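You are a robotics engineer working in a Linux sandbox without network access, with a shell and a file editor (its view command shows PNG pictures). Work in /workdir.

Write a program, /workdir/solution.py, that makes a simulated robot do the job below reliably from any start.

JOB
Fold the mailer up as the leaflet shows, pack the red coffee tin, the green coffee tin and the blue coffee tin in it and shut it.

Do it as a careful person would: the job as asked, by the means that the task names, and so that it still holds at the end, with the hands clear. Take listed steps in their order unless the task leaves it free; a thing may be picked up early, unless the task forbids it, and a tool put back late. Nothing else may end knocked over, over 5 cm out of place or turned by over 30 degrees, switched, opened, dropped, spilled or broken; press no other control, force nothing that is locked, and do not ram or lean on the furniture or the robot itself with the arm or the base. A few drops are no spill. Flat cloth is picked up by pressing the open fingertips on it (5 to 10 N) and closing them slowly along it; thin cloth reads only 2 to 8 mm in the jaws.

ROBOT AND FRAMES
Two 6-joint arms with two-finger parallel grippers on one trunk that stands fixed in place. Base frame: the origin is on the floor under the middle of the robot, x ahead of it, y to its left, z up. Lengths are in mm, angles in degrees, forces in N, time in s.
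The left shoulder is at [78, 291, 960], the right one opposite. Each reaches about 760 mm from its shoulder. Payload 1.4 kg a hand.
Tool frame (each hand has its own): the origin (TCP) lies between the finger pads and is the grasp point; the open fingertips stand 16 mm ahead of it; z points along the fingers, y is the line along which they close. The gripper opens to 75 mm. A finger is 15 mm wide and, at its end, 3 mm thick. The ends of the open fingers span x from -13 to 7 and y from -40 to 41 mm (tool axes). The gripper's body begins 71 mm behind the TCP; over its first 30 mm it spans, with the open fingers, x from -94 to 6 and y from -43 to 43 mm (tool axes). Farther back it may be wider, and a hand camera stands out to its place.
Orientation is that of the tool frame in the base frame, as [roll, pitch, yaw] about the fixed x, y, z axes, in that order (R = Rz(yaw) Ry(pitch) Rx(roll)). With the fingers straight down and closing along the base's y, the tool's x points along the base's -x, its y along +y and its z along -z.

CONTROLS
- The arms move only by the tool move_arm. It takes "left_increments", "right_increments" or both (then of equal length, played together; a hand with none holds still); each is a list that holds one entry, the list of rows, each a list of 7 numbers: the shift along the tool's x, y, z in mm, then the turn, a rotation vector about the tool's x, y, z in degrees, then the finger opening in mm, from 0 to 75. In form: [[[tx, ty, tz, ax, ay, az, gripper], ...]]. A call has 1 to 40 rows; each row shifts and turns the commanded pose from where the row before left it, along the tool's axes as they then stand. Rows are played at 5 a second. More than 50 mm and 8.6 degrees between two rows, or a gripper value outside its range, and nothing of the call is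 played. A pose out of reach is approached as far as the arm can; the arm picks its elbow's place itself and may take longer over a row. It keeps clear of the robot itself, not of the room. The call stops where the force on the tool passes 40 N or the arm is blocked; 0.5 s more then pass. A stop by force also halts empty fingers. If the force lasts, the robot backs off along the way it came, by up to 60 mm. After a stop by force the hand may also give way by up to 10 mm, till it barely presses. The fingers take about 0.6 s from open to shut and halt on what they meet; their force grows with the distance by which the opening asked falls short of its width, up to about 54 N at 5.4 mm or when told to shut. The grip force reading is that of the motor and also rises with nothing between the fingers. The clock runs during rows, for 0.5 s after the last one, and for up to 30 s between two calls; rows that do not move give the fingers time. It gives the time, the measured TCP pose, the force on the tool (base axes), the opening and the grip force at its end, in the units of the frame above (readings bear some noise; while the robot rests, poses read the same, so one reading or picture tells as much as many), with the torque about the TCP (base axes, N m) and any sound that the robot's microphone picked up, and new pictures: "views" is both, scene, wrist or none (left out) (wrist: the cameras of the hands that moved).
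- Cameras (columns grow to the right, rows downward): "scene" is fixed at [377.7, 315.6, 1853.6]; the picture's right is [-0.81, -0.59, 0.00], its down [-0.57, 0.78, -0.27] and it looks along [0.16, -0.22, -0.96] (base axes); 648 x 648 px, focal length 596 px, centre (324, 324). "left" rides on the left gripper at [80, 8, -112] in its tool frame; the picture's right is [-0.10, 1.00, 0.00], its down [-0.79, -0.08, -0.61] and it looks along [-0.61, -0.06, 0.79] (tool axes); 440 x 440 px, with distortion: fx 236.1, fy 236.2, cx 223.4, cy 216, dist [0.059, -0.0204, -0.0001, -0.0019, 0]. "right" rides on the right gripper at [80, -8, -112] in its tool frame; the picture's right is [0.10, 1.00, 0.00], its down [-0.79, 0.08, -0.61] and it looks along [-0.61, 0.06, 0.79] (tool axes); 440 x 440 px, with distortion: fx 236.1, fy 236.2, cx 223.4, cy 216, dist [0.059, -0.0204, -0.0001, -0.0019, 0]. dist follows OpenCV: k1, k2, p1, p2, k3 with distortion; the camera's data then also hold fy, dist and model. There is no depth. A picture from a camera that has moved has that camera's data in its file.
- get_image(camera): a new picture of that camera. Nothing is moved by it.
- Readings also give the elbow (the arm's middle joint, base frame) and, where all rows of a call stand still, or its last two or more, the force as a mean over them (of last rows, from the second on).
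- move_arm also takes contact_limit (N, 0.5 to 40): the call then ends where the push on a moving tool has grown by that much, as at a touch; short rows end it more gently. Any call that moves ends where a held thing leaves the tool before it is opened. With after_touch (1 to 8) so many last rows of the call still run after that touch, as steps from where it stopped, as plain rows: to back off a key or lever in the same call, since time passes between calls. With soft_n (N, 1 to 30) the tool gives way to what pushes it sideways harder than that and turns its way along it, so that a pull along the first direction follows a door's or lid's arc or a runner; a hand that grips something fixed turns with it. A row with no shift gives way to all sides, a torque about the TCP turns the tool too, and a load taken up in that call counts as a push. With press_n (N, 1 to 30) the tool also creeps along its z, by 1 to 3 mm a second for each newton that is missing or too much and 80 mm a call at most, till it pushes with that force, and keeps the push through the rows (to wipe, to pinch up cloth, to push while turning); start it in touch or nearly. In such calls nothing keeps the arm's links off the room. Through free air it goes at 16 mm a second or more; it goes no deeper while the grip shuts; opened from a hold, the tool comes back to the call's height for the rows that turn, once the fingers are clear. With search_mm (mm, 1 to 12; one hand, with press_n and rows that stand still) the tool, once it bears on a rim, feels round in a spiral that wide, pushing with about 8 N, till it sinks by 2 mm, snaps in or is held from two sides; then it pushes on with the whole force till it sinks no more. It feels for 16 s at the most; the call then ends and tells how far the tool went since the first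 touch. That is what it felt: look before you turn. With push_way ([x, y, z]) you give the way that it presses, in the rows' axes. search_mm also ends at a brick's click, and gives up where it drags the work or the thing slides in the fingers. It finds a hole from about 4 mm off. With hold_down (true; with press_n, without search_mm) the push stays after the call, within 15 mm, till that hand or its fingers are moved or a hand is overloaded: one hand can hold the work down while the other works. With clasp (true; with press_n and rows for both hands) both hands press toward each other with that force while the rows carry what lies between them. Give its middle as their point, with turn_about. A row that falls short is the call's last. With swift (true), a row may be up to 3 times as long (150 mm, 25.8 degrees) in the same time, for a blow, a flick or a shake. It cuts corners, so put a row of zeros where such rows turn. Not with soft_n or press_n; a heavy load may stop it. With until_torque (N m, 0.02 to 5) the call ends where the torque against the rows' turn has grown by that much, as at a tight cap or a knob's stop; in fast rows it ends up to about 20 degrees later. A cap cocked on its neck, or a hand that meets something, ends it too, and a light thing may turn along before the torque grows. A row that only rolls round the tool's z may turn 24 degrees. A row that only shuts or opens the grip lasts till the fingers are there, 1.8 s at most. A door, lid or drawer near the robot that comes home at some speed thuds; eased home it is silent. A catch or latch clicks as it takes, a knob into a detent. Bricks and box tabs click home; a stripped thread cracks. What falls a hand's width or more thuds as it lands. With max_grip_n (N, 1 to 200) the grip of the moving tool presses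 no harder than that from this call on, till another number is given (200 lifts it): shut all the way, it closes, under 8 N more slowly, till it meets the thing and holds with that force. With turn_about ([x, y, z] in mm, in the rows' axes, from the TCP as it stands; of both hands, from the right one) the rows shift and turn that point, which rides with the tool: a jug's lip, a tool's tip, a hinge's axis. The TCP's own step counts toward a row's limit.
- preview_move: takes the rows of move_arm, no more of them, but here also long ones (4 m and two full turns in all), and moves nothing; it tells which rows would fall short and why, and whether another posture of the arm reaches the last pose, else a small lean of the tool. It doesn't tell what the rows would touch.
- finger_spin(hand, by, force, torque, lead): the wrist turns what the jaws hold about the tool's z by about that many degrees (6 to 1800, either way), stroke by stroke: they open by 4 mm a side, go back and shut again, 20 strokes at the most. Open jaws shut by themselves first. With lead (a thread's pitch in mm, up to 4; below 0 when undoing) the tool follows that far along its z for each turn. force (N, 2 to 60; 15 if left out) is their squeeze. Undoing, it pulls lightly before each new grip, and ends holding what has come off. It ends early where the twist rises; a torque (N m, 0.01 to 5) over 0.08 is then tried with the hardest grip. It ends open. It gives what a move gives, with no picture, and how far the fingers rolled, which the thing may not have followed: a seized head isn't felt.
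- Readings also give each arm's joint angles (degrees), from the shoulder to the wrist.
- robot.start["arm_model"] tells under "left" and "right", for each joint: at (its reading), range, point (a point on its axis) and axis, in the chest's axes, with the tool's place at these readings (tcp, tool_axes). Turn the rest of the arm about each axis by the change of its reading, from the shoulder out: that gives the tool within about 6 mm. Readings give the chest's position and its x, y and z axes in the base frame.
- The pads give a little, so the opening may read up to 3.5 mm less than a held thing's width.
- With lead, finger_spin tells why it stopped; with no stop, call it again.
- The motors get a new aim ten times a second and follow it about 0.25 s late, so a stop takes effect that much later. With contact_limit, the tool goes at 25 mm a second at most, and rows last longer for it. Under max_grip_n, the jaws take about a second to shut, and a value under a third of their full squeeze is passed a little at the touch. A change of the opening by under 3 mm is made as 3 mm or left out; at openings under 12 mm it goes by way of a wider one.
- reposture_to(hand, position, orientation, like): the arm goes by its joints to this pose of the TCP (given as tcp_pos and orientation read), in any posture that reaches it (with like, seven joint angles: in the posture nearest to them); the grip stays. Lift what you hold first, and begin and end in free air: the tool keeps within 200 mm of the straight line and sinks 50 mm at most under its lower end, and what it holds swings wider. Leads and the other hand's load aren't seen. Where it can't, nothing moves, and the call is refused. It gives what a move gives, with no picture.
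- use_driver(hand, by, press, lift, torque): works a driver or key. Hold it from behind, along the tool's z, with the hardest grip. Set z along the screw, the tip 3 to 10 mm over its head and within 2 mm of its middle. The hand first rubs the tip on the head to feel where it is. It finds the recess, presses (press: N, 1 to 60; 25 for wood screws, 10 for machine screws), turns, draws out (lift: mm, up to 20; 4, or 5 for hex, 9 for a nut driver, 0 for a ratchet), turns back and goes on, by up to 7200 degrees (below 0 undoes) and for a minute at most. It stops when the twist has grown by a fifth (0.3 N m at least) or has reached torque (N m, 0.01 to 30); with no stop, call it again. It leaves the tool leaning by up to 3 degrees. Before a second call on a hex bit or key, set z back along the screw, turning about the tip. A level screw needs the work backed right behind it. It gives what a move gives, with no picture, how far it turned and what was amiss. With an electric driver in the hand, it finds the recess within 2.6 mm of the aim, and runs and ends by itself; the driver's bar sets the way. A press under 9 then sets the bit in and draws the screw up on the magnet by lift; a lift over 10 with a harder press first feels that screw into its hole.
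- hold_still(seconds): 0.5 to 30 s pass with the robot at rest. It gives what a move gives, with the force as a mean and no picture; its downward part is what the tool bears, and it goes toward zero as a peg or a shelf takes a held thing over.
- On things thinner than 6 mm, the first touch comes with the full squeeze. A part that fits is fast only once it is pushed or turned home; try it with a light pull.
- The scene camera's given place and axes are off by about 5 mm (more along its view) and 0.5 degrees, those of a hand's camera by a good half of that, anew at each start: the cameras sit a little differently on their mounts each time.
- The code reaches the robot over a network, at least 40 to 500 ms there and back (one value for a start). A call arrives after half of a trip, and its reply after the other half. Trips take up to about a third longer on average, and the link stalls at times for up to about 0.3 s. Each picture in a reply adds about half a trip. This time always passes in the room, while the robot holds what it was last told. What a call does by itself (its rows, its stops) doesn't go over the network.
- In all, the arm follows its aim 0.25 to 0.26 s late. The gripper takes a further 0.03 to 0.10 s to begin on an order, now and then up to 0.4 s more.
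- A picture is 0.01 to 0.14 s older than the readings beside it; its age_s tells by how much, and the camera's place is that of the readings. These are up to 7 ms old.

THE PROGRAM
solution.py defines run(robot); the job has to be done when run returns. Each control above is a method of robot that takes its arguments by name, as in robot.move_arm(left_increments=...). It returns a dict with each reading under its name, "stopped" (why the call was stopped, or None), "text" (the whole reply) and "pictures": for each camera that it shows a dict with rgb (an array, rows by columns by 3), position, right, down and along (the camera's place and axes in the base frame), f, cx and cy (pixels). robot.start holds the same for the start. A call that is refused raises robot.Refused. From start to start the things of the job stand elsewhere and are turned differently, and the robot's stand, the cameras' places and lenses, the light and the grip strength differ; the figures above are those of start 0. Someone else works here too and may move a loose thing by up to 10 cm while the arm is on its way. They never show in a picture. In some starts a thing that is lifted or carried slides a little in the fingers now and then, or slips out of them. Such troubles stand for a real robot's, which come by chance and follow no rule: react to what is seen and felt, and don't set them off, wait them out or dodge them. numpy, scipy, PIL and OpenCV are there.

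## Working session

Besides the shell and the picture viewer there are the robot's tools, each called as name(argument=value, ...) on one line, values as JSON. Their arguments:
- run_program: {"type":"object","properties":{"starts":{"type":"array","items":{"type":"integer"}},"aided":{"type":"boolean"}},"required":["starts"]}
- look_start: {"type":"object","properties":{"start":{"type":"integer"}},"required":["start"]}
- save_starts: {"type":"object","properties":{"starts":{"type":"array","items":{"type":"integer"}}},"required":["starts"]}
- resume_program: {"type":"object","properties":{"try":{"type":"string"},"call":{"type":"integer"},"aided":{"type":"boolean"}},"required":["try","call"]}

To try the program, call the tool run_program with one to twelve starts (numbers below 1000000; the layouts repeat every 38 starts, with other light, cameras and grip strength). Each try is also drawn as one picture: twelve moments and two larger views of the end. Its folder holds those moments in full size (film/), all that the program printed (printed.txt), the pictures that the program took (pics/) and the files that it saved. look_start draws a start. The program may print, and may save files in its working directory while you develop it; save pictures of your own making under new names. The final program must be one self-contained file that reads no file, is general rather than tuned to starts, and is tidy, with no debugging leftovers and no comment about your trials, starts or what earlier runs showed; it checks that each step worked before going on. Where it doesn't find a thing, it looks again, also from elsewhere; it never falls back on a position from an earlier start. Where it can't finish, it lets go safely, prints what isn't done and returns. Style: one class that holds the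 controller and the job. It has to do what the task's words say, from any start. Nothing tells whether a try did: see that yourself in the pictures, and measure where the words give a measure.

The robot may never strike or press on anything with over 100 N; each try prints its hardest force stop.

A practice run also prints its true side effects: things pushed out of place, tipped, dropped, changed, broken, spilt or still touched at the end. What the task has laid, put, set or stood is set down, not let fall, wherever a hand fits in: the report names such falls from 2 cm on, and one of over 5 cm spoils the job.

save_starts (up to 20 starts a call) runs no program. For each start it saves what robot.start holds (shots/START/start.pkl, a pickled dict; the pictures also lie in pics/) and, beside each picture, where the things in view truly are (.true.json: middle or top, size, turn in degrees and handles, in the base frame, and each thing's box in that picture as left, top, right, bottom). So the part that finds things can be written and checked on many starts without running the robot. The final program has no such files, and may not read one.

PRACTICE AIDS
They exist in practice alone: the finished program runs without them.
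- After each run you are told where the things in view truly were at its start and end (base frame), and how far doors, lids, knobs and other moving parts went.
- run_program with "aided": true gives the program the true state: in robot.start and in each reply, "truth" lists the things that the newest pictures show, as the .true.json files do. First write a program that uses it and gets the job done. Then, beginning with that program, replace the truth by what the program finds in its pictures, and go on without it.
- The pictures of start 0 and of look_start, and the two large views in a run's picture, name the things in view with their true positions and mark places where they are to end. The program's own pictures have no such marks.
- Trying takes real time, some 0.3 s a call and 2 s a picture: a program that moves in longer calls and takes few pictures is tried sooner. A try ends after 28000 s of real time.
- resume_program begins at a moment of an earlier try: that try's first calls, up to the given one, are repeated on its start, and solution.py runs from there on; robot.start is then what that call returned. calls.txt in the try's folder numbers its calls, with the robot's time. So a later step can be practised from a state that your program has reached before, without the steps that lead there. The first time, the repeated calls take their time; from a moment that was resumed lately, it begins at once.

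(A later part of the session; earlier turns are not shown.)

```bash
cd /workdir; cat p/a_geometry.py p/d_arms.py
```

```text
"""Fold a roll-end mailer, pack three coffee tins in it and shut it.

Lengths are in mm and angles in degrees. The mailer's frame lies on the table under the
middle of its floor, with x to its right, y toward the lid and z up.
"""
import re
from collections import Counter, namedtuple
from functools import cache, partial

import cv2
import numpy as np
from numpy.linalg import inv, norm
from scipy import ndimage
from scipy.optimize import least_squares
from scipy.spatial.transform import Rotation

HANDS = ('left', 'right')
SIDE = {'left': -1, 'right': 1}
OTHER = {'left': 'right', 'right': 'left'}
X, Y, Z = np.eye(3)
TABLE = 740.0


# ---------------------------------------------------------------- poses

def sin(a):
    return np.sin(np.radians(a))


def cos(a):
    return np.cos(np.radians(a))


def unit(v):
    v = np.asarray(v, float)
    return v / np.maximum(norm(v, axis=-1, keepdims=True), 1e-9)


def dot(a, b):
    return (a * b).sum(-1)


def rot(axis, angle):
    return cv2.Rodrigues(unit(axis) * np.radians(angle))[0]


def axes(z, x):
    """The orientation with this z axis and an x axis as near to x as can be."""
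    z = unit(z)
    x = unit(x - z * dot(x, z))
    return np.column_stack([x, np.cross(z, x), z])


def pose(p=(0, 0, 0), R=np.eye(3)):
    T = np.eye(4)
    T[:3, :3], T[:3, 3] = R, p
    return T


def shift(x, y, z):
    return pose([x, y, z])


def motion(six):
    """The pose of a shift and a rotation vector."""
    return pose(six[:3], rot(six[3:], norm(six[3:])))


def twist(T):
    """The shift and the rotation vector of a pose."""
    return np.r_[T[:3, 3], Rotation.from_matrix(T[:3, :3]).as_rotvec(degrees=True)]


def about(p, axis, angle):
    R = rot(axis, angle)
    return pose(p - R @ p, R)


def carry(T, points):
    return np.asarray(points, float) @ T[:3, :3].T + T[:3, 3]


def on_table(x, y, yaw):
    return pose([x, y, TABLE], rot(Z, yaw))


def angle_of(y, x):
    return np.degrees(np.arctan2(y, x))


def place_of(T):
    return np.array([T[0, 3], T[1, 3], angle_of(T[1, 0], T[0, 0])])


def outside(polygon, points):
    """About how far points lie outside a convex polygon; below 0 inside it."""
    normals = unit(np.roll(polygon, -1, 0) - polygon)[:, ::-1] * [1, -1]
    normals *= np.sign(dot(polygon - polygon.mean(0), normals))[:, None]
    return (points @ normals.T - dot(polygon, normals)).max(-1)


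# ---------------------------------------------------------------- the mailer

Panel = namedtuple('Panel', 'parent hinge out outline')
HALF_CARD = 1.5


def make_panels():
    """The blank: each panel with the one it hangs on, its crease and its flat outline."""
    panels = {}

    def add(name, parent, hinge, out, outline):
        outline = np.array([[*p, HALF_CARD] for p in outline])
        if np.cross(outline[1] - outline[0], outline[2] - outline[1])[2] < 0:
            outline = outline[::-1]
        panels[name] = Panel(parent, np.array([*hinge, HALF_CARD]), np.array([*out, 0.]), outline)

    def band(half, a, b):
        return [(-half, a), (half, a), (half, b), (-half, b)]

    add('floor', None, (0, 0), (0, 0), band(108.3, -66.5, 66.5))
    add('front', 'floor', (0, -66.5), (0, -1), band(105, -128.7, -66.5))
    add('back', 'floor', (0, 66.5), (0, 1), band(105, 66.5, 129.5))
    add('lid', 'back', (0, 129.5), (0, 1), band(97.2, 129.5, 256.5))
    edge = [(92, 256.5), (92, 295), (86, 308), (73, 313.5)]
    add('tuck', 'lid', (0, 256.5), (0, 1), edge + [(-x, y) for x, y in edge[::-1]])
    for hand, s in SIDE.items():
        def add_side(name, parent, outline, f=1):
            add(f'{hand} {name}', parent, (s * outline[0][0], 0), (s, 0),
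                [(s * x, f * y) for x, y in outline])

        ear = [(105, 69), (166, 69), (166, 112), (143, 124.5), (105, 127)]
        add_side('front ear', 'front', ear, -1)
        add_side('back ear', 'back', ear)
        add_side('wall', 'floor', [(108.3, -66), (171.4, -66), (171.4, 66), (108.3, 66)])
        add_side('top', f'{hand} wall', [(171.4, -62.5), (178.2, -62.5), (178.2, 62.5), (171.4, 62.5)])
        add_side('inner', f'{hand} top', [(178.2, -62.5), (238, -60), (238, 60), (178.2, 62.5)])
        add_side('wing', 'lid', [(97.2, 130.5), (112, 137), (130, 153), (143, 172), (150, 188),
                                 (150, 232), (97.2, 251)])
    return panels


PANELS = make_panels()
NAMES = list(PANELS)


def panel_frames(fold):
    """Where each panel is taken by the angles of the creases."""
    frames = {'floor': np.eye(4)}
    for name, p in list(PANELS.items())[1:]:
        frames[name] = frames[p.parent]
        if fold.get(name):
            frames[name] = frames[name] @ about(p.hinge, [p.out[1], -p.out[0], 0], fold[name])
    return np.array(list(frames.values()))


def make_marks(step=10):
    """Points on the cut edges, creases and slots: place, way out, panel, panel beyond, is cut."""
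    lines = []
    for name, p in PANELS.items():
        for a, b in zip(p.outline, np.roll(p.outline, -1, 0)):
            out = np.cross(unit(b - a), Z)
            joined = [k for k, c in PANELS.items() if name in (k, c.parent) and c.parent
                      and abs(dot(c.out, out)) > .99 and abs(dot(a - c.hinge, c.out)) < .1]
            if not joined:
                lines.append((a, b, out, name, name, True))
            elif joined == [name]:
                lines.append((a, b, out, name, p.parent, False))
    for s in (-1, 1):
        for f in (-1, 1):
            a, b = np.array([[s * 101.3, f * y, HALF_CARD] for y in (24, 47)])
            lines.append((a, b, X, 'floor', 'floor', False))
    marks = [(a + (b - a) * (i + .5) / n, out, NAMES.index(own), NAMES.index(beyond), cut)
             for a, b, out, own, beyond, cut in lines if norm(b - a) > 14
             for n in [round(norm(b - a) / step)] for i in range(n)]
    return [np.array(column) for column in zip(*marks)]


MARK_AT, MARK_OUT, MARK_PANEL, MARK_BEYOND, MARK_CUT = make_marks()
OUTLINES = np.array([np.resize(p.outline, (8, 3)) for p in PANELS.values()])
OUTWARD = np.array([np.resize(np.cross(unit(np.roll(p.outline, -1, 0) - p.outline), Z), (8, 3))
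                    for p in PANELS.values()])


def card_distance(fold, points):
    """The least distance between points and the mailer folded thus."""
    frames = panel_frames(fold)
    p = (points - frames[:, None, :3, 3]) @ frames[:, :3, :3]
    beside = (p @ OUTWARD.transpose(0, 2, 1) - dot(OUTLINES, OUTWARD)[:, None]).max(2)
    return np.hypot(np.maximum(beside, 0), p[..., 2] - HALF_CARD).min() - HALF_CARD


def mark_points(frames, index=slice(None)):
    T = frames[MARK_PANEL[index]]
    return dot(T[:, :3, :3], MARK_AT[index, None]) + T[:, :3, 3]


# ---------------------------------------------------------------- the arms

TIP = np.array([2.5, 0, 14])                           # the end of the shut fingers, tool frame
STIFFNESS = np.array([300, 380, 220, 13, 13.5, 10.])   # of the joints, N m / rad
FLEX = .13                                             # give that the joints' readings miss
UPPER_ARM, FOREARM, ELBOW_BEND = 264., 252.2, 13.77
BULK = np.array([[85, 0, -122, 25], [-44, 0, -166, 40], [-10, 30, -90, 22], [-10, -30, -90, 22],
                 [-75, 30, -90, 22], [-75, -30, -90, 22], [0, 0, 10, 12.]])   # balls round a hand
Way = namedtuple('Way', 'pose grip force at', defaults=(None, None, None, TIP))


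def shoulder(hand):
    return np.array([60., -300. * SIDE[hand], 960.])


def bearings(azimuth):
    zero = np.zeros_like(azimuth)
    return np.stack([cos(azimuth), sin(azimuth), zero], -1), np.stack([-sin(azimuth), cos(azimuth), zero], -1)


def solve_arm(hand, T):
    """The joint angles for tool poses in the base frame, and how far the arm is stretched."""
    x, z = T[..., :3, 0], T[..., :3, 2]
    wrist = T[..., :3, 3] - 166.5 * z - 44 * x - shoulder(hand)
    azimuth = angle_of(wrist[..., 1], wrist[..., 0])
    radial, across = bearings(azimuth)
    pitch = angle_of(dot(z, radial), z[..., 2]) % 360
    link = radial * sin(pitch)[..., None] + Z * cos(pitch)[..., None]
    r, h = dot(wrist - 73.9 * link, radial) - 20, (wrist - 73.9 * link)[..., 2]
    stretch = np.hypot(r, h)
    elbow = np.degrees(np.arccos(np.clip(
        (stretch ** 2 - UPPER_ARM ** 2 - FOREARM ** 2) / (2 * UPPER_ARM * FOREARM), -1, 1)))
    q2 = angle_of(r, h) - angle_of(FOREARM * sin(elbow), UPPER_ARM + FOREARM * cos(elbow))
    q3 = elbow + ELBOW_BEND
    q5 = np.degrees(np.arcsin(np.clip(dot(z, across), -1, 1)))
    x0 = np.cross(across, link)
    return np.stack([azimuth, q2, q3, pitch - q2 - q3, q5, angle_of(dot(x, np.cross(z, x0)), dot(x, x0))], -1), stretch


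def joints(hand, T):
    return solve_arm(hand, T)[0]


def arm_chain(hand, q):
    """The points from shoulder to wrist, and the tool's pose, for one set of joint angles."""
    radial, across = bearings(q[0])
    upper, fore, link = (radial * sin(a) + Z * cos(a) for a in (q[1], q[1] + q[2] - ELBOW_BEND, q[1:4].sum()))
    chain = np.cumsum([shoulder(hand) + 20 * radial, UPPER_ARM * upper, FOREARM * fore, 73.9 * link], 0)
    z, x0 = link * cos(q[4]) + across * sin(q[4]), np.cross(across, link)
    x = x0 * cos(q[5]) + np.cross(z, x0) * sin(q[5])
    return chain, pose(chain[-1] + 166.5 * z + 44 * x, axes(z, x))


def tool_at(hand, q):
    return arm_chain(hand, q)[1]


def reach_margin(hand, T):
    """About how many mm tool poses keep from the arm's limits and from the robot's trunk."""
    q, stretch = solve_arm(hand, T)
    balls = T[..., :3, :3] @ BULK[:, :3].T + T[..., :3, 3:]
    trunk = np.hypot(np.maximum(balls[..., 0, :] - 150, 0), np.maximum(balls[..., 2, :] - 850, 0)) - BULK[:, 3]
    spare = 3 * ([118, 175, 88, 88, 118] - abs(q[..., 1:]))
    return np.minimum(np.minimum(trunk.min(-1), spare.min(-1)), UPPER_ARM + FOREARM - stretch)


def joint_lead(hand, q, force, at):
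    """How far the soft joints must be led for the tool point to push with this force."""
    J = np.array([carry(tool_at(hand, q + d), at) - carry(tool_at(hand, q), at) for d in np.eye(6) * .01])
    return np.degrees(J / 1000 / np.radians(.01) @ force / STIFFNESS) * (1 + FLEX)


@cache
def hand_points(hand, grip):
    """Points on the fingers, the gripper's body, the camera and the wrist, tool frame."""
    points = []
    for z in np.arange(14, -72, -7.):
        back = np.interp(-z, [-16, 0, 24, 39, 48, 50], [-3, -20, -40, -60, -85, -94])
        thick = np.interp(14 - z, [0, 20, 40, 65, 85], [2.75, 6, 11, 21, 24])
        for x in np.linspace(back, 7, max(2, int((7 - back) / 14))):
            y = min(grip / 2 + (thick if x > -45 else min(thick, 10)), max(43, grip / 2 + 3))
            points += [(x, y, z), (x, -y, z)]
    points += [(x, y, z) for x in np.linspace(-94, 6, 6) for y in (-43, 0, 43) for z in (-71, -101)]
    points += [(85 + x, y - 8 * SIDE[hand], z - 122) for x in (-17, 17) for y in (-15, 15) for z in (-17, 17)]
    points += [(x, 0, -118) for x in range(0, 70, 15)]
    points += [(33 * cos(a) - 44, 33 * sin(a), z) for a in range(0, 360, 45) for z in (-125, -165, -195)]
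    return np.array(points)


def arm_points(hand, T):
    """Points on the wrist motor, which juts out sideways, and under the forearm, base frame."""
    q = joints(hand, T)
    (_, elbow, bend, wrist), across = arm_chain(hand, q)[0], bearings(q[0])[1]
    out = unit(np.cross(T[:3, 2], across))
    ring = np.arange(0, 360, 45)[:, None]
    motor = [wrist + out * length + 28 * (across * cos(ring) + np.cross(out, across) * sin(ring)) for length in (50, 78)]
    under = unit(np.cross(across, bend - elbow))
    return np.concatenate(motor + [p + 42 * (across * cos(ring) + under * sin(ring)) for p in np.linspace(elbow, bend, 6)])


def tip_at(p, R, at=TIP):
    """The tool pose that puts a tool point at p."""
    return pose(np.asarray(p, float) - R @ at, R)


def across_jaws(hand, lean, yaw=0, ahead=0):
    """Leaning in from the hand's own side, camera toward the robot, jaws closing across the mailer."""
    s = SIDE[hand]
    return rot(X, ahead) @ rot(Z, -s * yaw) @ axes([-s * sin(lean), 0, -cos(lean)], -Y)


def along_jaws(hand, lean, ahead=0, yaw=0):
    """Leaning in from the hand's own side, camera outward, jaws closing from front to back."""
    s = SIDE[hand]
    return rot(Z, -s * yaw) @ rot(X, ahead) @ axes([-s * sin(lean), 0, -cos(lean)], s * X)


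def leaning(azimuth, lean, spin=0):
    """Leaning out along an azimuth with the camera behind, then spun about the fingers."""
    return rot(Z, azimuth) @ axes([sin(lean), 0, -cos(lean)], -X) @ rot(Z, spin)
```

```bash
cd /workdir; cat p/e_control.py
```

```text
# ---------------------------------------------------------------- the controller and the job

SPOTS = {'red': (-58, -12), 'green': (58, -12), 'blue': (0, 5)}   # where the tins go in the mailer
EDGES = {'right inner': (238, 0), 'front': (-55, -128.7), 'left inner': (-238, 0), 'left wing': (-150, 195)}
TRIES = 5
PARKS = (45, 70, 20, -50)   # how far an arm may be swung outward to clear the view
LOCKED = {'wall': 90, 'top': 81, 'inner': 98, 'front ear': 90, 'back ear': 90}
STATIONS = np.array([(x, y, yaw) for x in range(330, 491, 10) for y in range(0, 301, 10)
                     for yaw in range(-110, -54, 5)], float)


class Packer:
    """Looks, does the first step that is still to be done, and looks again.

    Poses given to go and travel are in the mailer's frame. A step that goes wrong raises
    RuntimeError and is tried again; LookupError means that the job cannot go on.
    """

    def __init__(self, robot):
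        self.robot, self.reply = robot, robot.start
        self.offsets = {h: np.zeros(6) for h in HANDS}      # true less read joint angles
        self.mounts = {h: np.eye(4) for h in HANDS}         # true against given camera poses
        self.command = {h: self.reading(h) for h in HANDS}  # what the robot was told
        self.target = dict(self.command)                    # where the tool should truly be
        self.lead = {h: np.zeros(6) for h in HANDS}
        self.grip = {h: 75. for h in HANDS}
        self.astray = set(HANDS)                            # hands whose command isn't known exactly
        self.clicks = 0
        self.camera = camera_pose(robot.start['pictures']['scene'])
        self.picture = None
        self.place = on_table(400, 120, -90)
        self.fold = dict.fromkeys(NAMES[1:], 0.)
        self.doubt = {}                                     # about what the last step has left
        self.done = set()                                   # the edges that have been lifted
        self.tins, self.packed = {}, {}                     # loose: base frame; packed: mailer's frame
        self.board, self.leaflet = None, None
        self.nearest = 0.                                   # the mailer's least x for the table's edge
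        self.rehearsal, self.stages = None, {}

    # ------------------------------------------------------------ moving

    def reading(self, hand):
        R = Rotation.from_euler('xyz', self.reply[f'{hand}_orientation'], degrees=True).as_matrix()
        return pose(self.reply[f'{hand}_tcp_pos'], R)

    def true_joints(self, hand):
        q = joints(hand, self.reading(hand))
        return q + self.offsets[hand] - FLEX * (joints(hand, self.command[hand]) - q)

    def now(self, hand):
        if self.rehearsal is not None:
            return self.aim(hand)
        return inv(self.place) @ tool_at(hand, self.true_joints(hand))

    def aim(self, hand):
        return inv(self.place) @ self.target[hand]

    def width(self, hand):
        return self.reply[f'{hand}_grip_width']

    def load(self, hand):
        """The force and the torque on the tool, in the mailer's axes."""
        force = self.reply.get(f'{hand}_mean force', self.reply[f'{hand}_contact_force'])
        return force @ self.place[:3, :3], self.reply[f'{hand}_torque'] @ self.place[:3, :3]

    def check(self, fine, trouble):
        if not fine and self.rehearsal is None:
            raise RuntimeError(trouble)

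    def settle(self, hand):
        """Takes the place where the tool is as the one it was told."""
        self.command[hand], self.lead[hand] = self.reading(hand), np.zeros(6)
        self.target[hand] = tool_at(hand, self.true_joints(hand))

    def rows_to(self, ways, step, turn, by_joints):
        """The rows, equally many for each hand, that lead on to these ways."""
        legs, count = {}, 1
        for hand, way in ways.items():
            start = self.target[hand]
            end = start if way.pose is None else self.place @ way.pose
            lead = self.lead[hand] if way.pose is None else np.zeros(6)
            if way.force is not None:
                lead = joint_lead(hand, joints(hand, end), self.place[:3, :3] @ way.force, way.at)
            if way.grip is not None:
                self.grip[hand] = float(np.clip(way.grip, 0, 75))
            legs[hand] = start, end, lead

        def commands(hand, n):
            start, end, lead = legs[hand]
            first, last, whole = joints(hand, start), joints(hand, end), twist(inv(start) @ end)
            return [self.command[hand]] + [
                tool_at(hand, (first + (last - first) * t if by_joints else joints(hand, start @ motion(whole * t)))
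                        - self.offsets[hand] + self.lead[hand] + (lead - self.lead[hand]) * t)
                for t in np.arange(1, n + 1) / n]

        while True:
            chains = {hand: commands(hand, count) for hand in legs}
            rows = {hand: [twist(inv(a) @ b) for a, b in zip(c, c[1:])] for hand, c in chains.items()}
            longest = max(max(norm(r[:3]) / step, norm(r[3:]) / turn) for rs in rows.values() for r in rs)
            if longest < 1.15:
                break
            self.check(count < 200, 'no smooth way for the arm')
            count = int(np.ceil(count * longest))
        for hand, (_, end, lead) in legs.items():
            self.command[hand], self.target[hand], self.lead[hand] = chains[hand][-1], end, lead
        return {hand: [[*map(float, r), self.grip[hand]] for r in rs] for hand, rs in rows.items()}

    def go(self, plan, step=30, turn=7, rest=0, by_joints=False, holding=False, **options):
        """Leads each hand of the plan through its ways (or plain poses), in rows of about step mm."""
        plan = {hand: [w if isinstance(w, Way) else Way(w) for w in ways] for hand, ways in plan.items()}
        if self.rehearsal is not None:
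            for hand, ways in plan.items():
                for way in ways:
                    before = self.aim(hand)
                    self.grip[hand] = self.grip[hand] if way.grip is None else way.grip
                    self.target[hand] = self.target[hand] if way.pose is None else self.place @ way.pose
                    self.rehearsal.append((hand, self.aim(hand) if by_joints else before, self.aim(hand),
                                           self.grip[hand]))
            return
        rows, ends = {hand: [] for hand in plan}, []
        for k in range(max(map(len, plan.values()))):
            leg = self.rows_to({h: ways[min(k, len(ways) - 1)] for h, ways in plan.items()}, step, turn, by_joints)
            for hand in plan:
                rows[hand] += leg[hand]
            ends.append(len(rows[hand]))
        for hand in plan:
            rows[hand] += [[0.] * 6 + [self.grip[hand]]] * rest
        views = options.pop('views', 'none')
        for first in range(0, ends[-1] + rest, 40):
            shown = {'views': views} if first + 40 >= ends[-1] + rest and views != 'none' else {}
            self.reply = self.robot.move_arm(
                **{f'{hand}_increments': [rows[hand][first:first + 40]] for hand in plan}, **options, **shown)
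            self.clicks += str(self.reply.get('heard')).count('click')
            stopped = self.reply['stopped']
            if stopped or 'out of reach' in self.reply['text']:
                for hand in plan:
                    self.settle(hand)
                    self.astray |= set() if stopped else {hand}
                self.check(stopped and 'left the tool' in stopped and not holding, stopped or 'out of reach')
                row = re.search(r'row (\d+)', stopped)
                k = np.searchsorted(ends, first + int(row.group(1))) if row else 0
                self.go({hand: ways[min(k, len(ways) - 1):] for hand, ways in plan.items()},
                        step, turn, rest, by_joints, views=views, **options)
                return

    def keep_off(self, points, but=None):
        """How far each point (base frame) keeps from the loose tins, their board and the leaflet."""
        flat, height = points[..., :2], points[..., 2] - TABLE
        gaps = [tin_distance(top, points) for colour, top in self.tins.items() if colour != but]
        if self.board is not None:
            gaps.append(np.hypot(np.maximum(outside(self.board, flat), 0), np.maximum(height - BOARD_HEIGHT, 0)))
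        if self.leaflet is not None:
            gaps.append(outside(self.leaflet, flat - height[..., None] * [.3, 0]))
        return np.min(gaps + [np.full(height.shape, 999.)], 0)

    def room(self, hand, T, grip=0, tips=0, place=None, but=None):
        """The least of a pose's reach margin and its hand's distance to things; tips mm are left out."""
        place = self.place if place is None else place
        points = hand_points(hand, grip)
        T = place @ T
        points = np.r_[carry(T, points[points[:, 2] <= 14 - tips]), arm_points(hand, T)]
        near = carry(inv(place), points)
        return min(reach_margin(hand, T), self.keep_off(points, but).min(), near[:, 2].min(),
                   card_distance(self.fold, near),
                   *(tin_distance([*spot, TIN_HEIGHT + 3], near).min() for spot in self.packed.values()))

    def route(self, hand, T, grip, wanted):
        """Poses that lead by the joints to T with room to spare, or with as much as there is."""
        start = self.aim(hand)
        if self.rehearsal is not None:
            return [T]
        wanted = min(wanted, self.room(hand, start, grip) - 3, self.room(hand, T, grip) - 3)

        def raised(A, by):
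            q = joints(hand, self.place @ A)
            return inv(self.place) @ tool_at(hand, q + [0, -by, by / 3, 0, 0, 0])

        def room_along(poses):
            q = [joints(hand, self.place @ A) for A in [start] + poses]
            return min(self.room(hand, inv(self.place) @ tool_at(hand, a + (b - a) * t), grip)
                       for a, b in zip(q, q[1:]) for t in np.arange(1, 11) / 10)

        best = (-np.inf, None)
        for up, down in ((0, 0), (0, 12), (12, 0), (12, 12), (0, 26), (26, 0), (26, 26), (40, 40)):
            poses = [raised(start, up)] * (up > 0) + [raised(T, down)] * (down > 0) + [T]
            best = max(best, (room_along(poses), poses), key=lambda c: c[0])
            if best[0] >= wanted:
                break
        return best[1]

    def travel(self, plan, grip=0, wanted=25, **options):
        """Takes each hand of the plan through free air to its pose."""
        self.go({hand: [Way(A, grip) for A in self.route(hand, T, self.grip[hand] if grip is None else grip, wanted)]
                 for hand, T in plan.items()}, by_joints=True, **options)

    def park(self, azimuths=PARKS):
        """Raises the hands to where the arms hide the least of the work from the scene camera."""
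        eye = self.camera[:3, 3]
        work = np.array([*carry(self.place, mark_points(panel_frames(self.fold))[::4]), *self.tins.values()])
        if not self.tins:
            work = np.array([(x, y, TABLE) for x in range(250, 700, 60) for y in range(-400, 450, 60)])
        sight = unit(work - eye)

        def hidden(hand, q):
            chain, T = arm_chain(hand, q)
            chain = np.r_[chain, carry(T, [[-44, 0, -90], [0, 0, 0], [85, 0, -122]])]
            body = np.linspace(chain[:-1], chain[1:], 5).reshape(-1, 3) - eye
            return np.clip(85 - norm(np.cross(body[:, None], sight), axis=-1).min(0), 0, 40).sum()

        plan = {}
        for hand in HANDS:
            postures = [np.array([-SIDE[hand] * a, 5, 90, 80, 0, 0.]) for a in azimuths if a > 0 or hand == 'left']
            plan[hand] = tool_at(hand, min(postures, key=lambda q: hidden(hand, q)))
        self.travel({hand: inv(self.place) @ T for hand, T in plan.items()}, None, max_grip_n=200)
        for hand in sorted(self.astray):
            T = self.command[hand]
            self.reply = self.robot.reposture_to(
                hand=hand, position=T[:3, 3].tolist(),
                orientation=Rotation.from_matrix(T[:3, :3]).as_euler('xyz', degrees=True).tolist())
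        self.astray = set()

    def let_go(self):
        """Eases off, opens the fingers a little and backs both hands out of the work."""
        for hand in HANDS:
            T = self.now(hand)
            if T[2, 3] < 235:
                gripping = self.width(hand) > self.grip[hand] + 1.5
                grip = min(self.width(hand) + 20, 75) if gripping else self.grip[hand]
                ways = [T @ shift(0, 0, -80), shift(0, 0, 80) @ T, shift(0, 0, 50) @ T @ shift(0, 0, -50)]
                out = max(ways, key=lambda A: min(self.room(hand, A, grip), 40) + A[2, 3] / 50)
                try:
                    self.go({hand: [Way(T, grip), T, T, out]}, step=15, max_grip_n=200)
                except RuntimeError as trouble:
                    print(f'backing the {hand} hand out: {trouble}')
```

```bash
cd /workdir; cat p/f_look.py
```

```text
    # ------------------------------------------------------------ looking

    def snap(self, camera='scene'):
        return with_layers(self.robot.get_image(camera=camera)['pictures'][camera])

    def hand_camera(self, hand, picture):
        """The true pose of the hand's camera for a picture taken at the last reading."""
        return (tool_at(hand, self.true_joints(hand)) @ inv(self.reading(hand))
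                @ camera_pose(picture) @ self.mounts[hand])

    def find_blank(self):
        """Finds the flat blank anywhere on the table, with the scene camera as it is given."""
        for azimuths in (PARKS, (70,), (20,)):
            self.park(azimuths)
            self.picture = self.snap()
            self.camera = camera_pose(self.picture)
            middle = on_table(400, 120, -90)
            self.place = middle @ search_place(self.picture, inv(middle) @ self.camera, {}, 300, range(-90, 91, 2), 3.)
            if self.fit_scene_camera() > 200:
                return
        raise LookupError('the mailer was not found')

    def fit_scene_camera(self):
        """Sets the scene camera by the flat blank, whose place is taken as known."""
        view = inv(self.place) @ self.camera
        view = inv(search_place(self.picture, view, {}, 40, range(-4, 5))) @ view
        view, _, agree = fit_camera(self.picture, view, (10, 10, 10, .5, .5, .5))
        self.camera = self.place @ view
        return agree

    def viewpoints(self, hand, count=12):
        """Tool poses, as unlike each other as can be, from which the hand's camera sees the blank."""
        rng, found = np.random.default_rng(0), []
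        for _ in range(4000):
            R = axes([*rng.normal(0, .5, 2), -1], rng.normal(size=3))
            sight = R @ unit([-.3, 0, .95])
            eye = [*rng.uniform(-70, 70, 2), 0] + 40 * Y - sight * rng.uniform(220, 360)
            T = pose(eye - R @ [80, 0, -112], R)
            if sight[2] < -.65 and 75 < T[2, 3] < 210 and reach_margin(hand, self.place @ T) > 15:
                found.append(T)
        found = [T for T in found[:400] if self.keep_off(carry(self.place @ T, hand_points(hand, 75))).min() > 45
                 and carry(T, hand_points(hand, 75))[:, 2].min() > 60]
        q = np.array([joints(hand, self.place @ T) for T in found]) * [2, 1, 1, 1, 1, .6]
        chosen = [0]
        while len(chosen) < min(count, len(found)):
            chosen.append(norm(q[:, None] - q[chosen], axis=-1).min(1).argmax())
        return [found[i] for i in sorted(chosen, key=lambda i: q[i, 5])]

    def study_blank(self, hand):
        """Pictures of the blank from the hand, each with the joint angles and the camera's mount."""
        shots = []
        for T in self.viewpoints(hand):
            self.travel({hand: T}, 75, 45, rest=1, views='wrist')
            picture = with_layers(self.reply['pictures'][hand])
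            shots.append((picture, self.true_joints(hand) - self.offsets[hand],
                          inv(self.reading(hand)) @ camera_pose(picture), self.width(hand)))
        return shots

    def fit_arms(self, shots):
        """Finds the joints' offsets, the cameras' mounts and the blank's place from such pictures."""
        spread = np.r_[20, 20, 3, [2, 2, 2, 2, 2, 4, 2, 2, 3, .3, .3, .3] * 2]
        x, fingers = np.zeros(27), []

        def parts(x, hand):
            own = x[3 + 12 * HANDS.index(hand):]
            return self.place @ pose([x[0], x[1], 0], rot(Z, x[2])), own[:6], motion(own[6:12])

        def predicted(x, hand, q, mount):
            place, offsets, error = parts(x, hand)
            return inv(place) @ tool_at(hand, q + offsets) @ mount @ error

        for hand in HANDS:
            tips = []
            for picture, _, mount, width in shots[hand]:
                ends = np.array([[5.3, s * (width / 2 + 1.8), 12.4] for s in (1, -1)])
                pixels = [find_fingertip(picture, p) for p in project(picture, mount, ends)]
                if all(p is not None for p in pixels):
                    tips.append((picture, mount, ends, np.array(pixels)))
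            fingers.append(tips)
        for rough in (True, False):
            seen = []
            for hand in HANDS:
                for picture, q, mount, _ in shots[hand]:
                    view = predicted(x, hand, q, mount)
                    if rough:
                        view = inv(search_place(picture, view, {}, 50, range(-9, 10))) @ view
                    view, covariance, agree = fit_camera(picture, view, (30, 30, 30, 8, 8, 8))
                    if agree > 100:
                        weight = np.linalg.cholesky(inv(2 * covariance + np.diag([.3] * 3 + [.01] * 3))).T
                        seen.append((hand, q, mount, view, weight))

            def misfits(x):
                views = [w @ twist(inv(predicted(x, hand, q, mount)) @ view) for hand, q, mount, view, w in seen]
                ends = [np.median([(pixels - project(picture, mount @ parts(x, hand)[2], ends)).ravel()
                                   for picture, mount, ends, pixels in tips], 0) / .4
                        for hand, tips in zip(HANDS, fingers) if tips]
                return np.concatenate(views + ends + [x / spread])

            x = least_squares(misfits, x, x_scale=spread, loss='soft_l1', diff_step=None, max_nfev=25).x
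        good = Counter(hand for hand, q, mount, view, _ in seen
                       if norm(carry(view @ inv(mount), TIP) - carry(predicted(x, hand, q, mount) @ inv(mount), TIP)) < 4)
        place = parts(x, 'left')[0]
        for hand in HANDS:
            _, offsets, self.mounts[hand] = parts(x, hand)
            self.target[hand] = tool_at(hand, joints(hand, self.target[hand]) + offsets - self.offsets[hand])
            self.offsets[hand] = offsets
        self.place = place
        return min(good[hand] for hand in HANDS)

    def calibrate(self):
        """Brings the arms and all three cameras into one frame, by looking at the flat blank."""
        for _ in range(4):
            self.find_blank()
            self.leaflet = find_leaflet(self.picture, self.camera)
            self.find_tins(self.picture, self.camera)
            before, shots = place_of(self.place), {}
            for hand in HANDS:
                shots[hand] = self.study_blank(hand)
                self.park()
            self.look()
            if norm((place_of(self.place) - before) * [1, 1, 4]) < 3 and self.fit_arms(shots) >= 5:
                self.fit_scene_camera()
                self.leaflet = find_leaflet(self.picture, self.camera)
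                self.nearest = self.place[0, 3] - 70
                return
        raise LookupError('the arms could not be calibrated')

    def find_tins(self, picture, camera):
        """Updates the tins that this picture shows, and finds their board while they stand in a row."""
        xs, ys = np.arange(180, 800, 1.5), np.arange(-560, 420, 1.5)
        lids = [lid for lid in find_lids(picture, camera, xs, ys, BOARD_HEIGHT + TIN_HEIGHT, 3) if lid[0] > .9]
        if len(lids) == 3 and not self.locked():
            places = np.array([place for _, place, _ in lids])
            _, extent, (along, across) = np.linalg.svd(places - places.mean(0))
            if abs(extent[0] - 134) < 8 and extent[1] < 5 or self.board is None:
                self.board = np.array([places.mean(0) + a * along + b * across
                                       for a, b in ((145, 55), (145, -55), (-145, -55), (-145, 55))])
        named = []
        for _, place, (r, g, b) in sorted(lids, key=lambda lid: -np.ptp(lid[2])):
            likeness = {'red': r - g - .1, 'green': g - max(r, b) + .05, 'blue': b - g}
            colour = max((c for c in COLOURS if c not in named), key=likeness.get)
            named.append(colour)
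            top = np.r_[place, TABLE + BOARD_HEIGHT + TIN_HEIGHT]
            inside = self.in_mailer(carry(inv(self.place), top))
            if self.board is None or outside(self.board, place) > 0:
                top += (top - camera[:3, 3]) * (BOARD_HEIGHT - 3 * inside) / (camera[2, 3] - top[2])
            self.tins.pop(colour, None)
            self.packed.pop(colour, None)
            if inside:
                self.packed[colour] = carry(inv(self.place), top)[:2]
            else:
                self.tins[colour] = top

    def search_tins(self, colour):
        """Looks over the table with the hands' cameras for a tin that the scene camera doesn't show."""
        for hand in HANDS[::-1]:
            for azimuth in (15, -15, -45):
                T = tool_at(hand, np.array([-SIDE[hand] * azimuth, 15, 75, 85, 0, 0.]))
                self.travel({hand: inv(self.place) @ T}, 75, rest=1, views='wrist')
                picture = self.reply['pictures'][hand]
                self.find_tins(picture, self.hand_camera(hand, picture))
                if colour in self.tins:
                    return self.park()
                self.check(colour not in self.packed, f'the {colour} tin is in the mailer already')
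            self.park()
        raise LookupError(f'the {colour} tin was not found')

    def tin_offset(self, hand, colour):
        """How far a tin stands from where it was thought, as the hand above it sees it."""
        picture, top = self.reply['pictures'][hand], self.tins[colour]
        ticks = np.arange(-62, 62.1, 1)
        (score, place, _), = find_lids(picture, self.hand_camera(hand, picture),
                                       top[0] + ticks, top[1] + ticks, top[2] - TABLE, 1)
        self.check(score > .7 and norm(place - top[:2]) < 22, f'the {colour} tin is not where it was')
        return np.r_[place - top[:2], 0] @ self.place[:3, :3]

    def locked(self):
        return [hand for hand in HANDS if self.fold[f'{hand} inner'] > 85]

    def in_mailer(self, point):
        return len(self.locked()) == 2 and abs(point[0]) < 100 and abs(point[1]) < 66

    def expect(self, angles, doubt, others=()):
        """Notes what a step should leave of these creases, and the doubt about them and others."""
        self.fold.update(angles)
        self.doubt.update(dict.fromkeys(angles, doubt), **dict(others))

    def usual_doubt(self):
        """The creases that may have been nudged since the last look."""
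        doubt = {'lid': 5, 'tuck': 4, 'left wing': 8, 'right wing': 8} if self.fold['back'] > 30 else {}
        for wall in ('front', 'back'):
            if self.fold[wall] > 30 and not self.locked():
                doubt[wall] = 6
            for hand in set(HANDS) - set(self.locked()):
                if self.fold[wall] > 30:
                    doubt[f'{hand} {wall} ear'] = 10
        return doubt

    def look(self):
        """Parks the arms and finds the mailer's place and creases, and the tins."""
        doubt = {name: d for name, d in {**self.usual_doubt(), **self.doubt}.items() if d}
        for azimuths, reach in ((PARKS, 120), ((70,), 240), ((20,), 240)):
            self.park(azimuths)
            self.picture = self.snap()
            place, fold, errors, agree = fit_mailer(self.picture, self.camera, self.place, self.fold, doubt, reach)
            if agree > .55:
                self.place, self.fold, self.doubt = place, fold, {}
                self.find_tins(self.picture, self.camera)
                return
            doubt = {name: max(d, 20) for name, d in doubt.items()}
        raise LookupError('the mailer was lost from sight')

    def confirm(self):
        """Makes sure that the mailer still lies where it was last seen."""
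        if self.rehearsal is None:
            picture, view = self.snap(), inv(self.place) @ self.camera
            moved = search_place(picture, view, self.fold, 110, range(-20, 21, 4))
            here, there = (np.nansum(support(picture, inv(T) @ view, self.fold, 3)) for T in (np.eye(4), moved))
            self.check(there < here + 30, 'the mailer has been moved')

    # ------------------------------------------------------------ where the mailer lies for each step

    def rehearse(self):
        """Runs through the steps without moving, and notes each one's poses and the room it takes."""
        kept = {k: getattr(self, k).copy() for k in ('target', 'grip', 'fold', 'doubt', 'done')}
        self.fold = dict.fromkeys(self.fold, 0.)
        for name, act, _ in self.steps()[len(EDGES):]:
            self.rehearsal, points = [], [mark_points(panel_frames(self.fold))]
            if act.func == self.pack:
                self.travel({'right': pose([*SPOTS[act.args[0]], 100], along_jaws('right', 20, 0, 10))}, 68)
            else:
                act()
            for hand, start, end, grip in self.rehearsal:
                whole = twist(inv(start) @ end)
                points += [carry(start @ motion(whole * t), hand_points(hand, round(grip)))
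                           for t in np.linspace(1, 0, 1 + int(norm(whole[:3]) / 12))]
            points = np.concatenate(points)
            points = points[np.argsort(points[:, 2])]
            points = points[np.unique(np.round(points[:, :2] / 10), axis=0, return_index=True)[1]]
            poses = {hand: np.array([r[2] for r in self.rehearsal if r[0] == hand]) for hand in HANDS}
            self.stages[name] = poses, points[points[:, 2] < 110]
        self.__dict__.update(kept, rehearsal=None)

    def stage_margins(self, name, places):
        """For each place of the mailer, the least margin of the arms and of the room in this step."""
        poses, points = self.stages[name]
        frames = np.array([on_table(*p) for p in places])
        margins = np.min([reach_margin(hand, frames[:, None] @ T).min(1) for hand, T in poses.items() if len(T)], 0)
        margins = np.minimum(margins, places[:, 0] - self.nearest + 25)
        for i in np.nonzero(margins > -15)[0]:
            margins[i] = min(margins[i], self.keep_off(carry(frames[i], points)).min())
        return margins

    def choose_station(self, name):
        """Where to move the mailer for this step, or None if it lies well enough."""
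        here, order = place_of(self.place), list(self.stages)
        name = name if name in order else order[0]
        margin = self.stage_margins(name, here[None])[0]
        if margin >= 12:
            return None
        score = np.minimum(self.stage_margins(name, STATIONS), 28)
        if score.max() < margin + 7:
            return None
        near = np.nonzero(score > max(score.max() - 10, margin + 5))[0]
        value, last = score[near] - .02 * norm((STATIONS[near] - here) * [1, 1, 2], axis=1), score[near]
        for later in order[order.index(name) + 1:][:7]:
            last = np.minimum(last, self.stage_margins(later, STATIONS[near]))
            value += .3 * np.clip(last, 0, 24)
        outline = mark_points(panel_frames(self.fold))

        def free(a, b):
            return min(self.keep_off(carry(on_table(*(a + (b - a) * t)), outline)).min() for t in np.linspace(0, 1, 8))

        enough = min(6, free(here, here) - 1)
        for station in STATIONS[near[np.argsort(-value)]]:
            if free(here, station) >= enough:
                return station
        detours = [here + [dx, dy, 0] for dy in (30, 60, 90) for dx in (0, -30)]
        best = STATIONS[near[value.argmax()]]
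        return max(detours, key=lambda via: min(free(here, via), free(via, best), 10))
```

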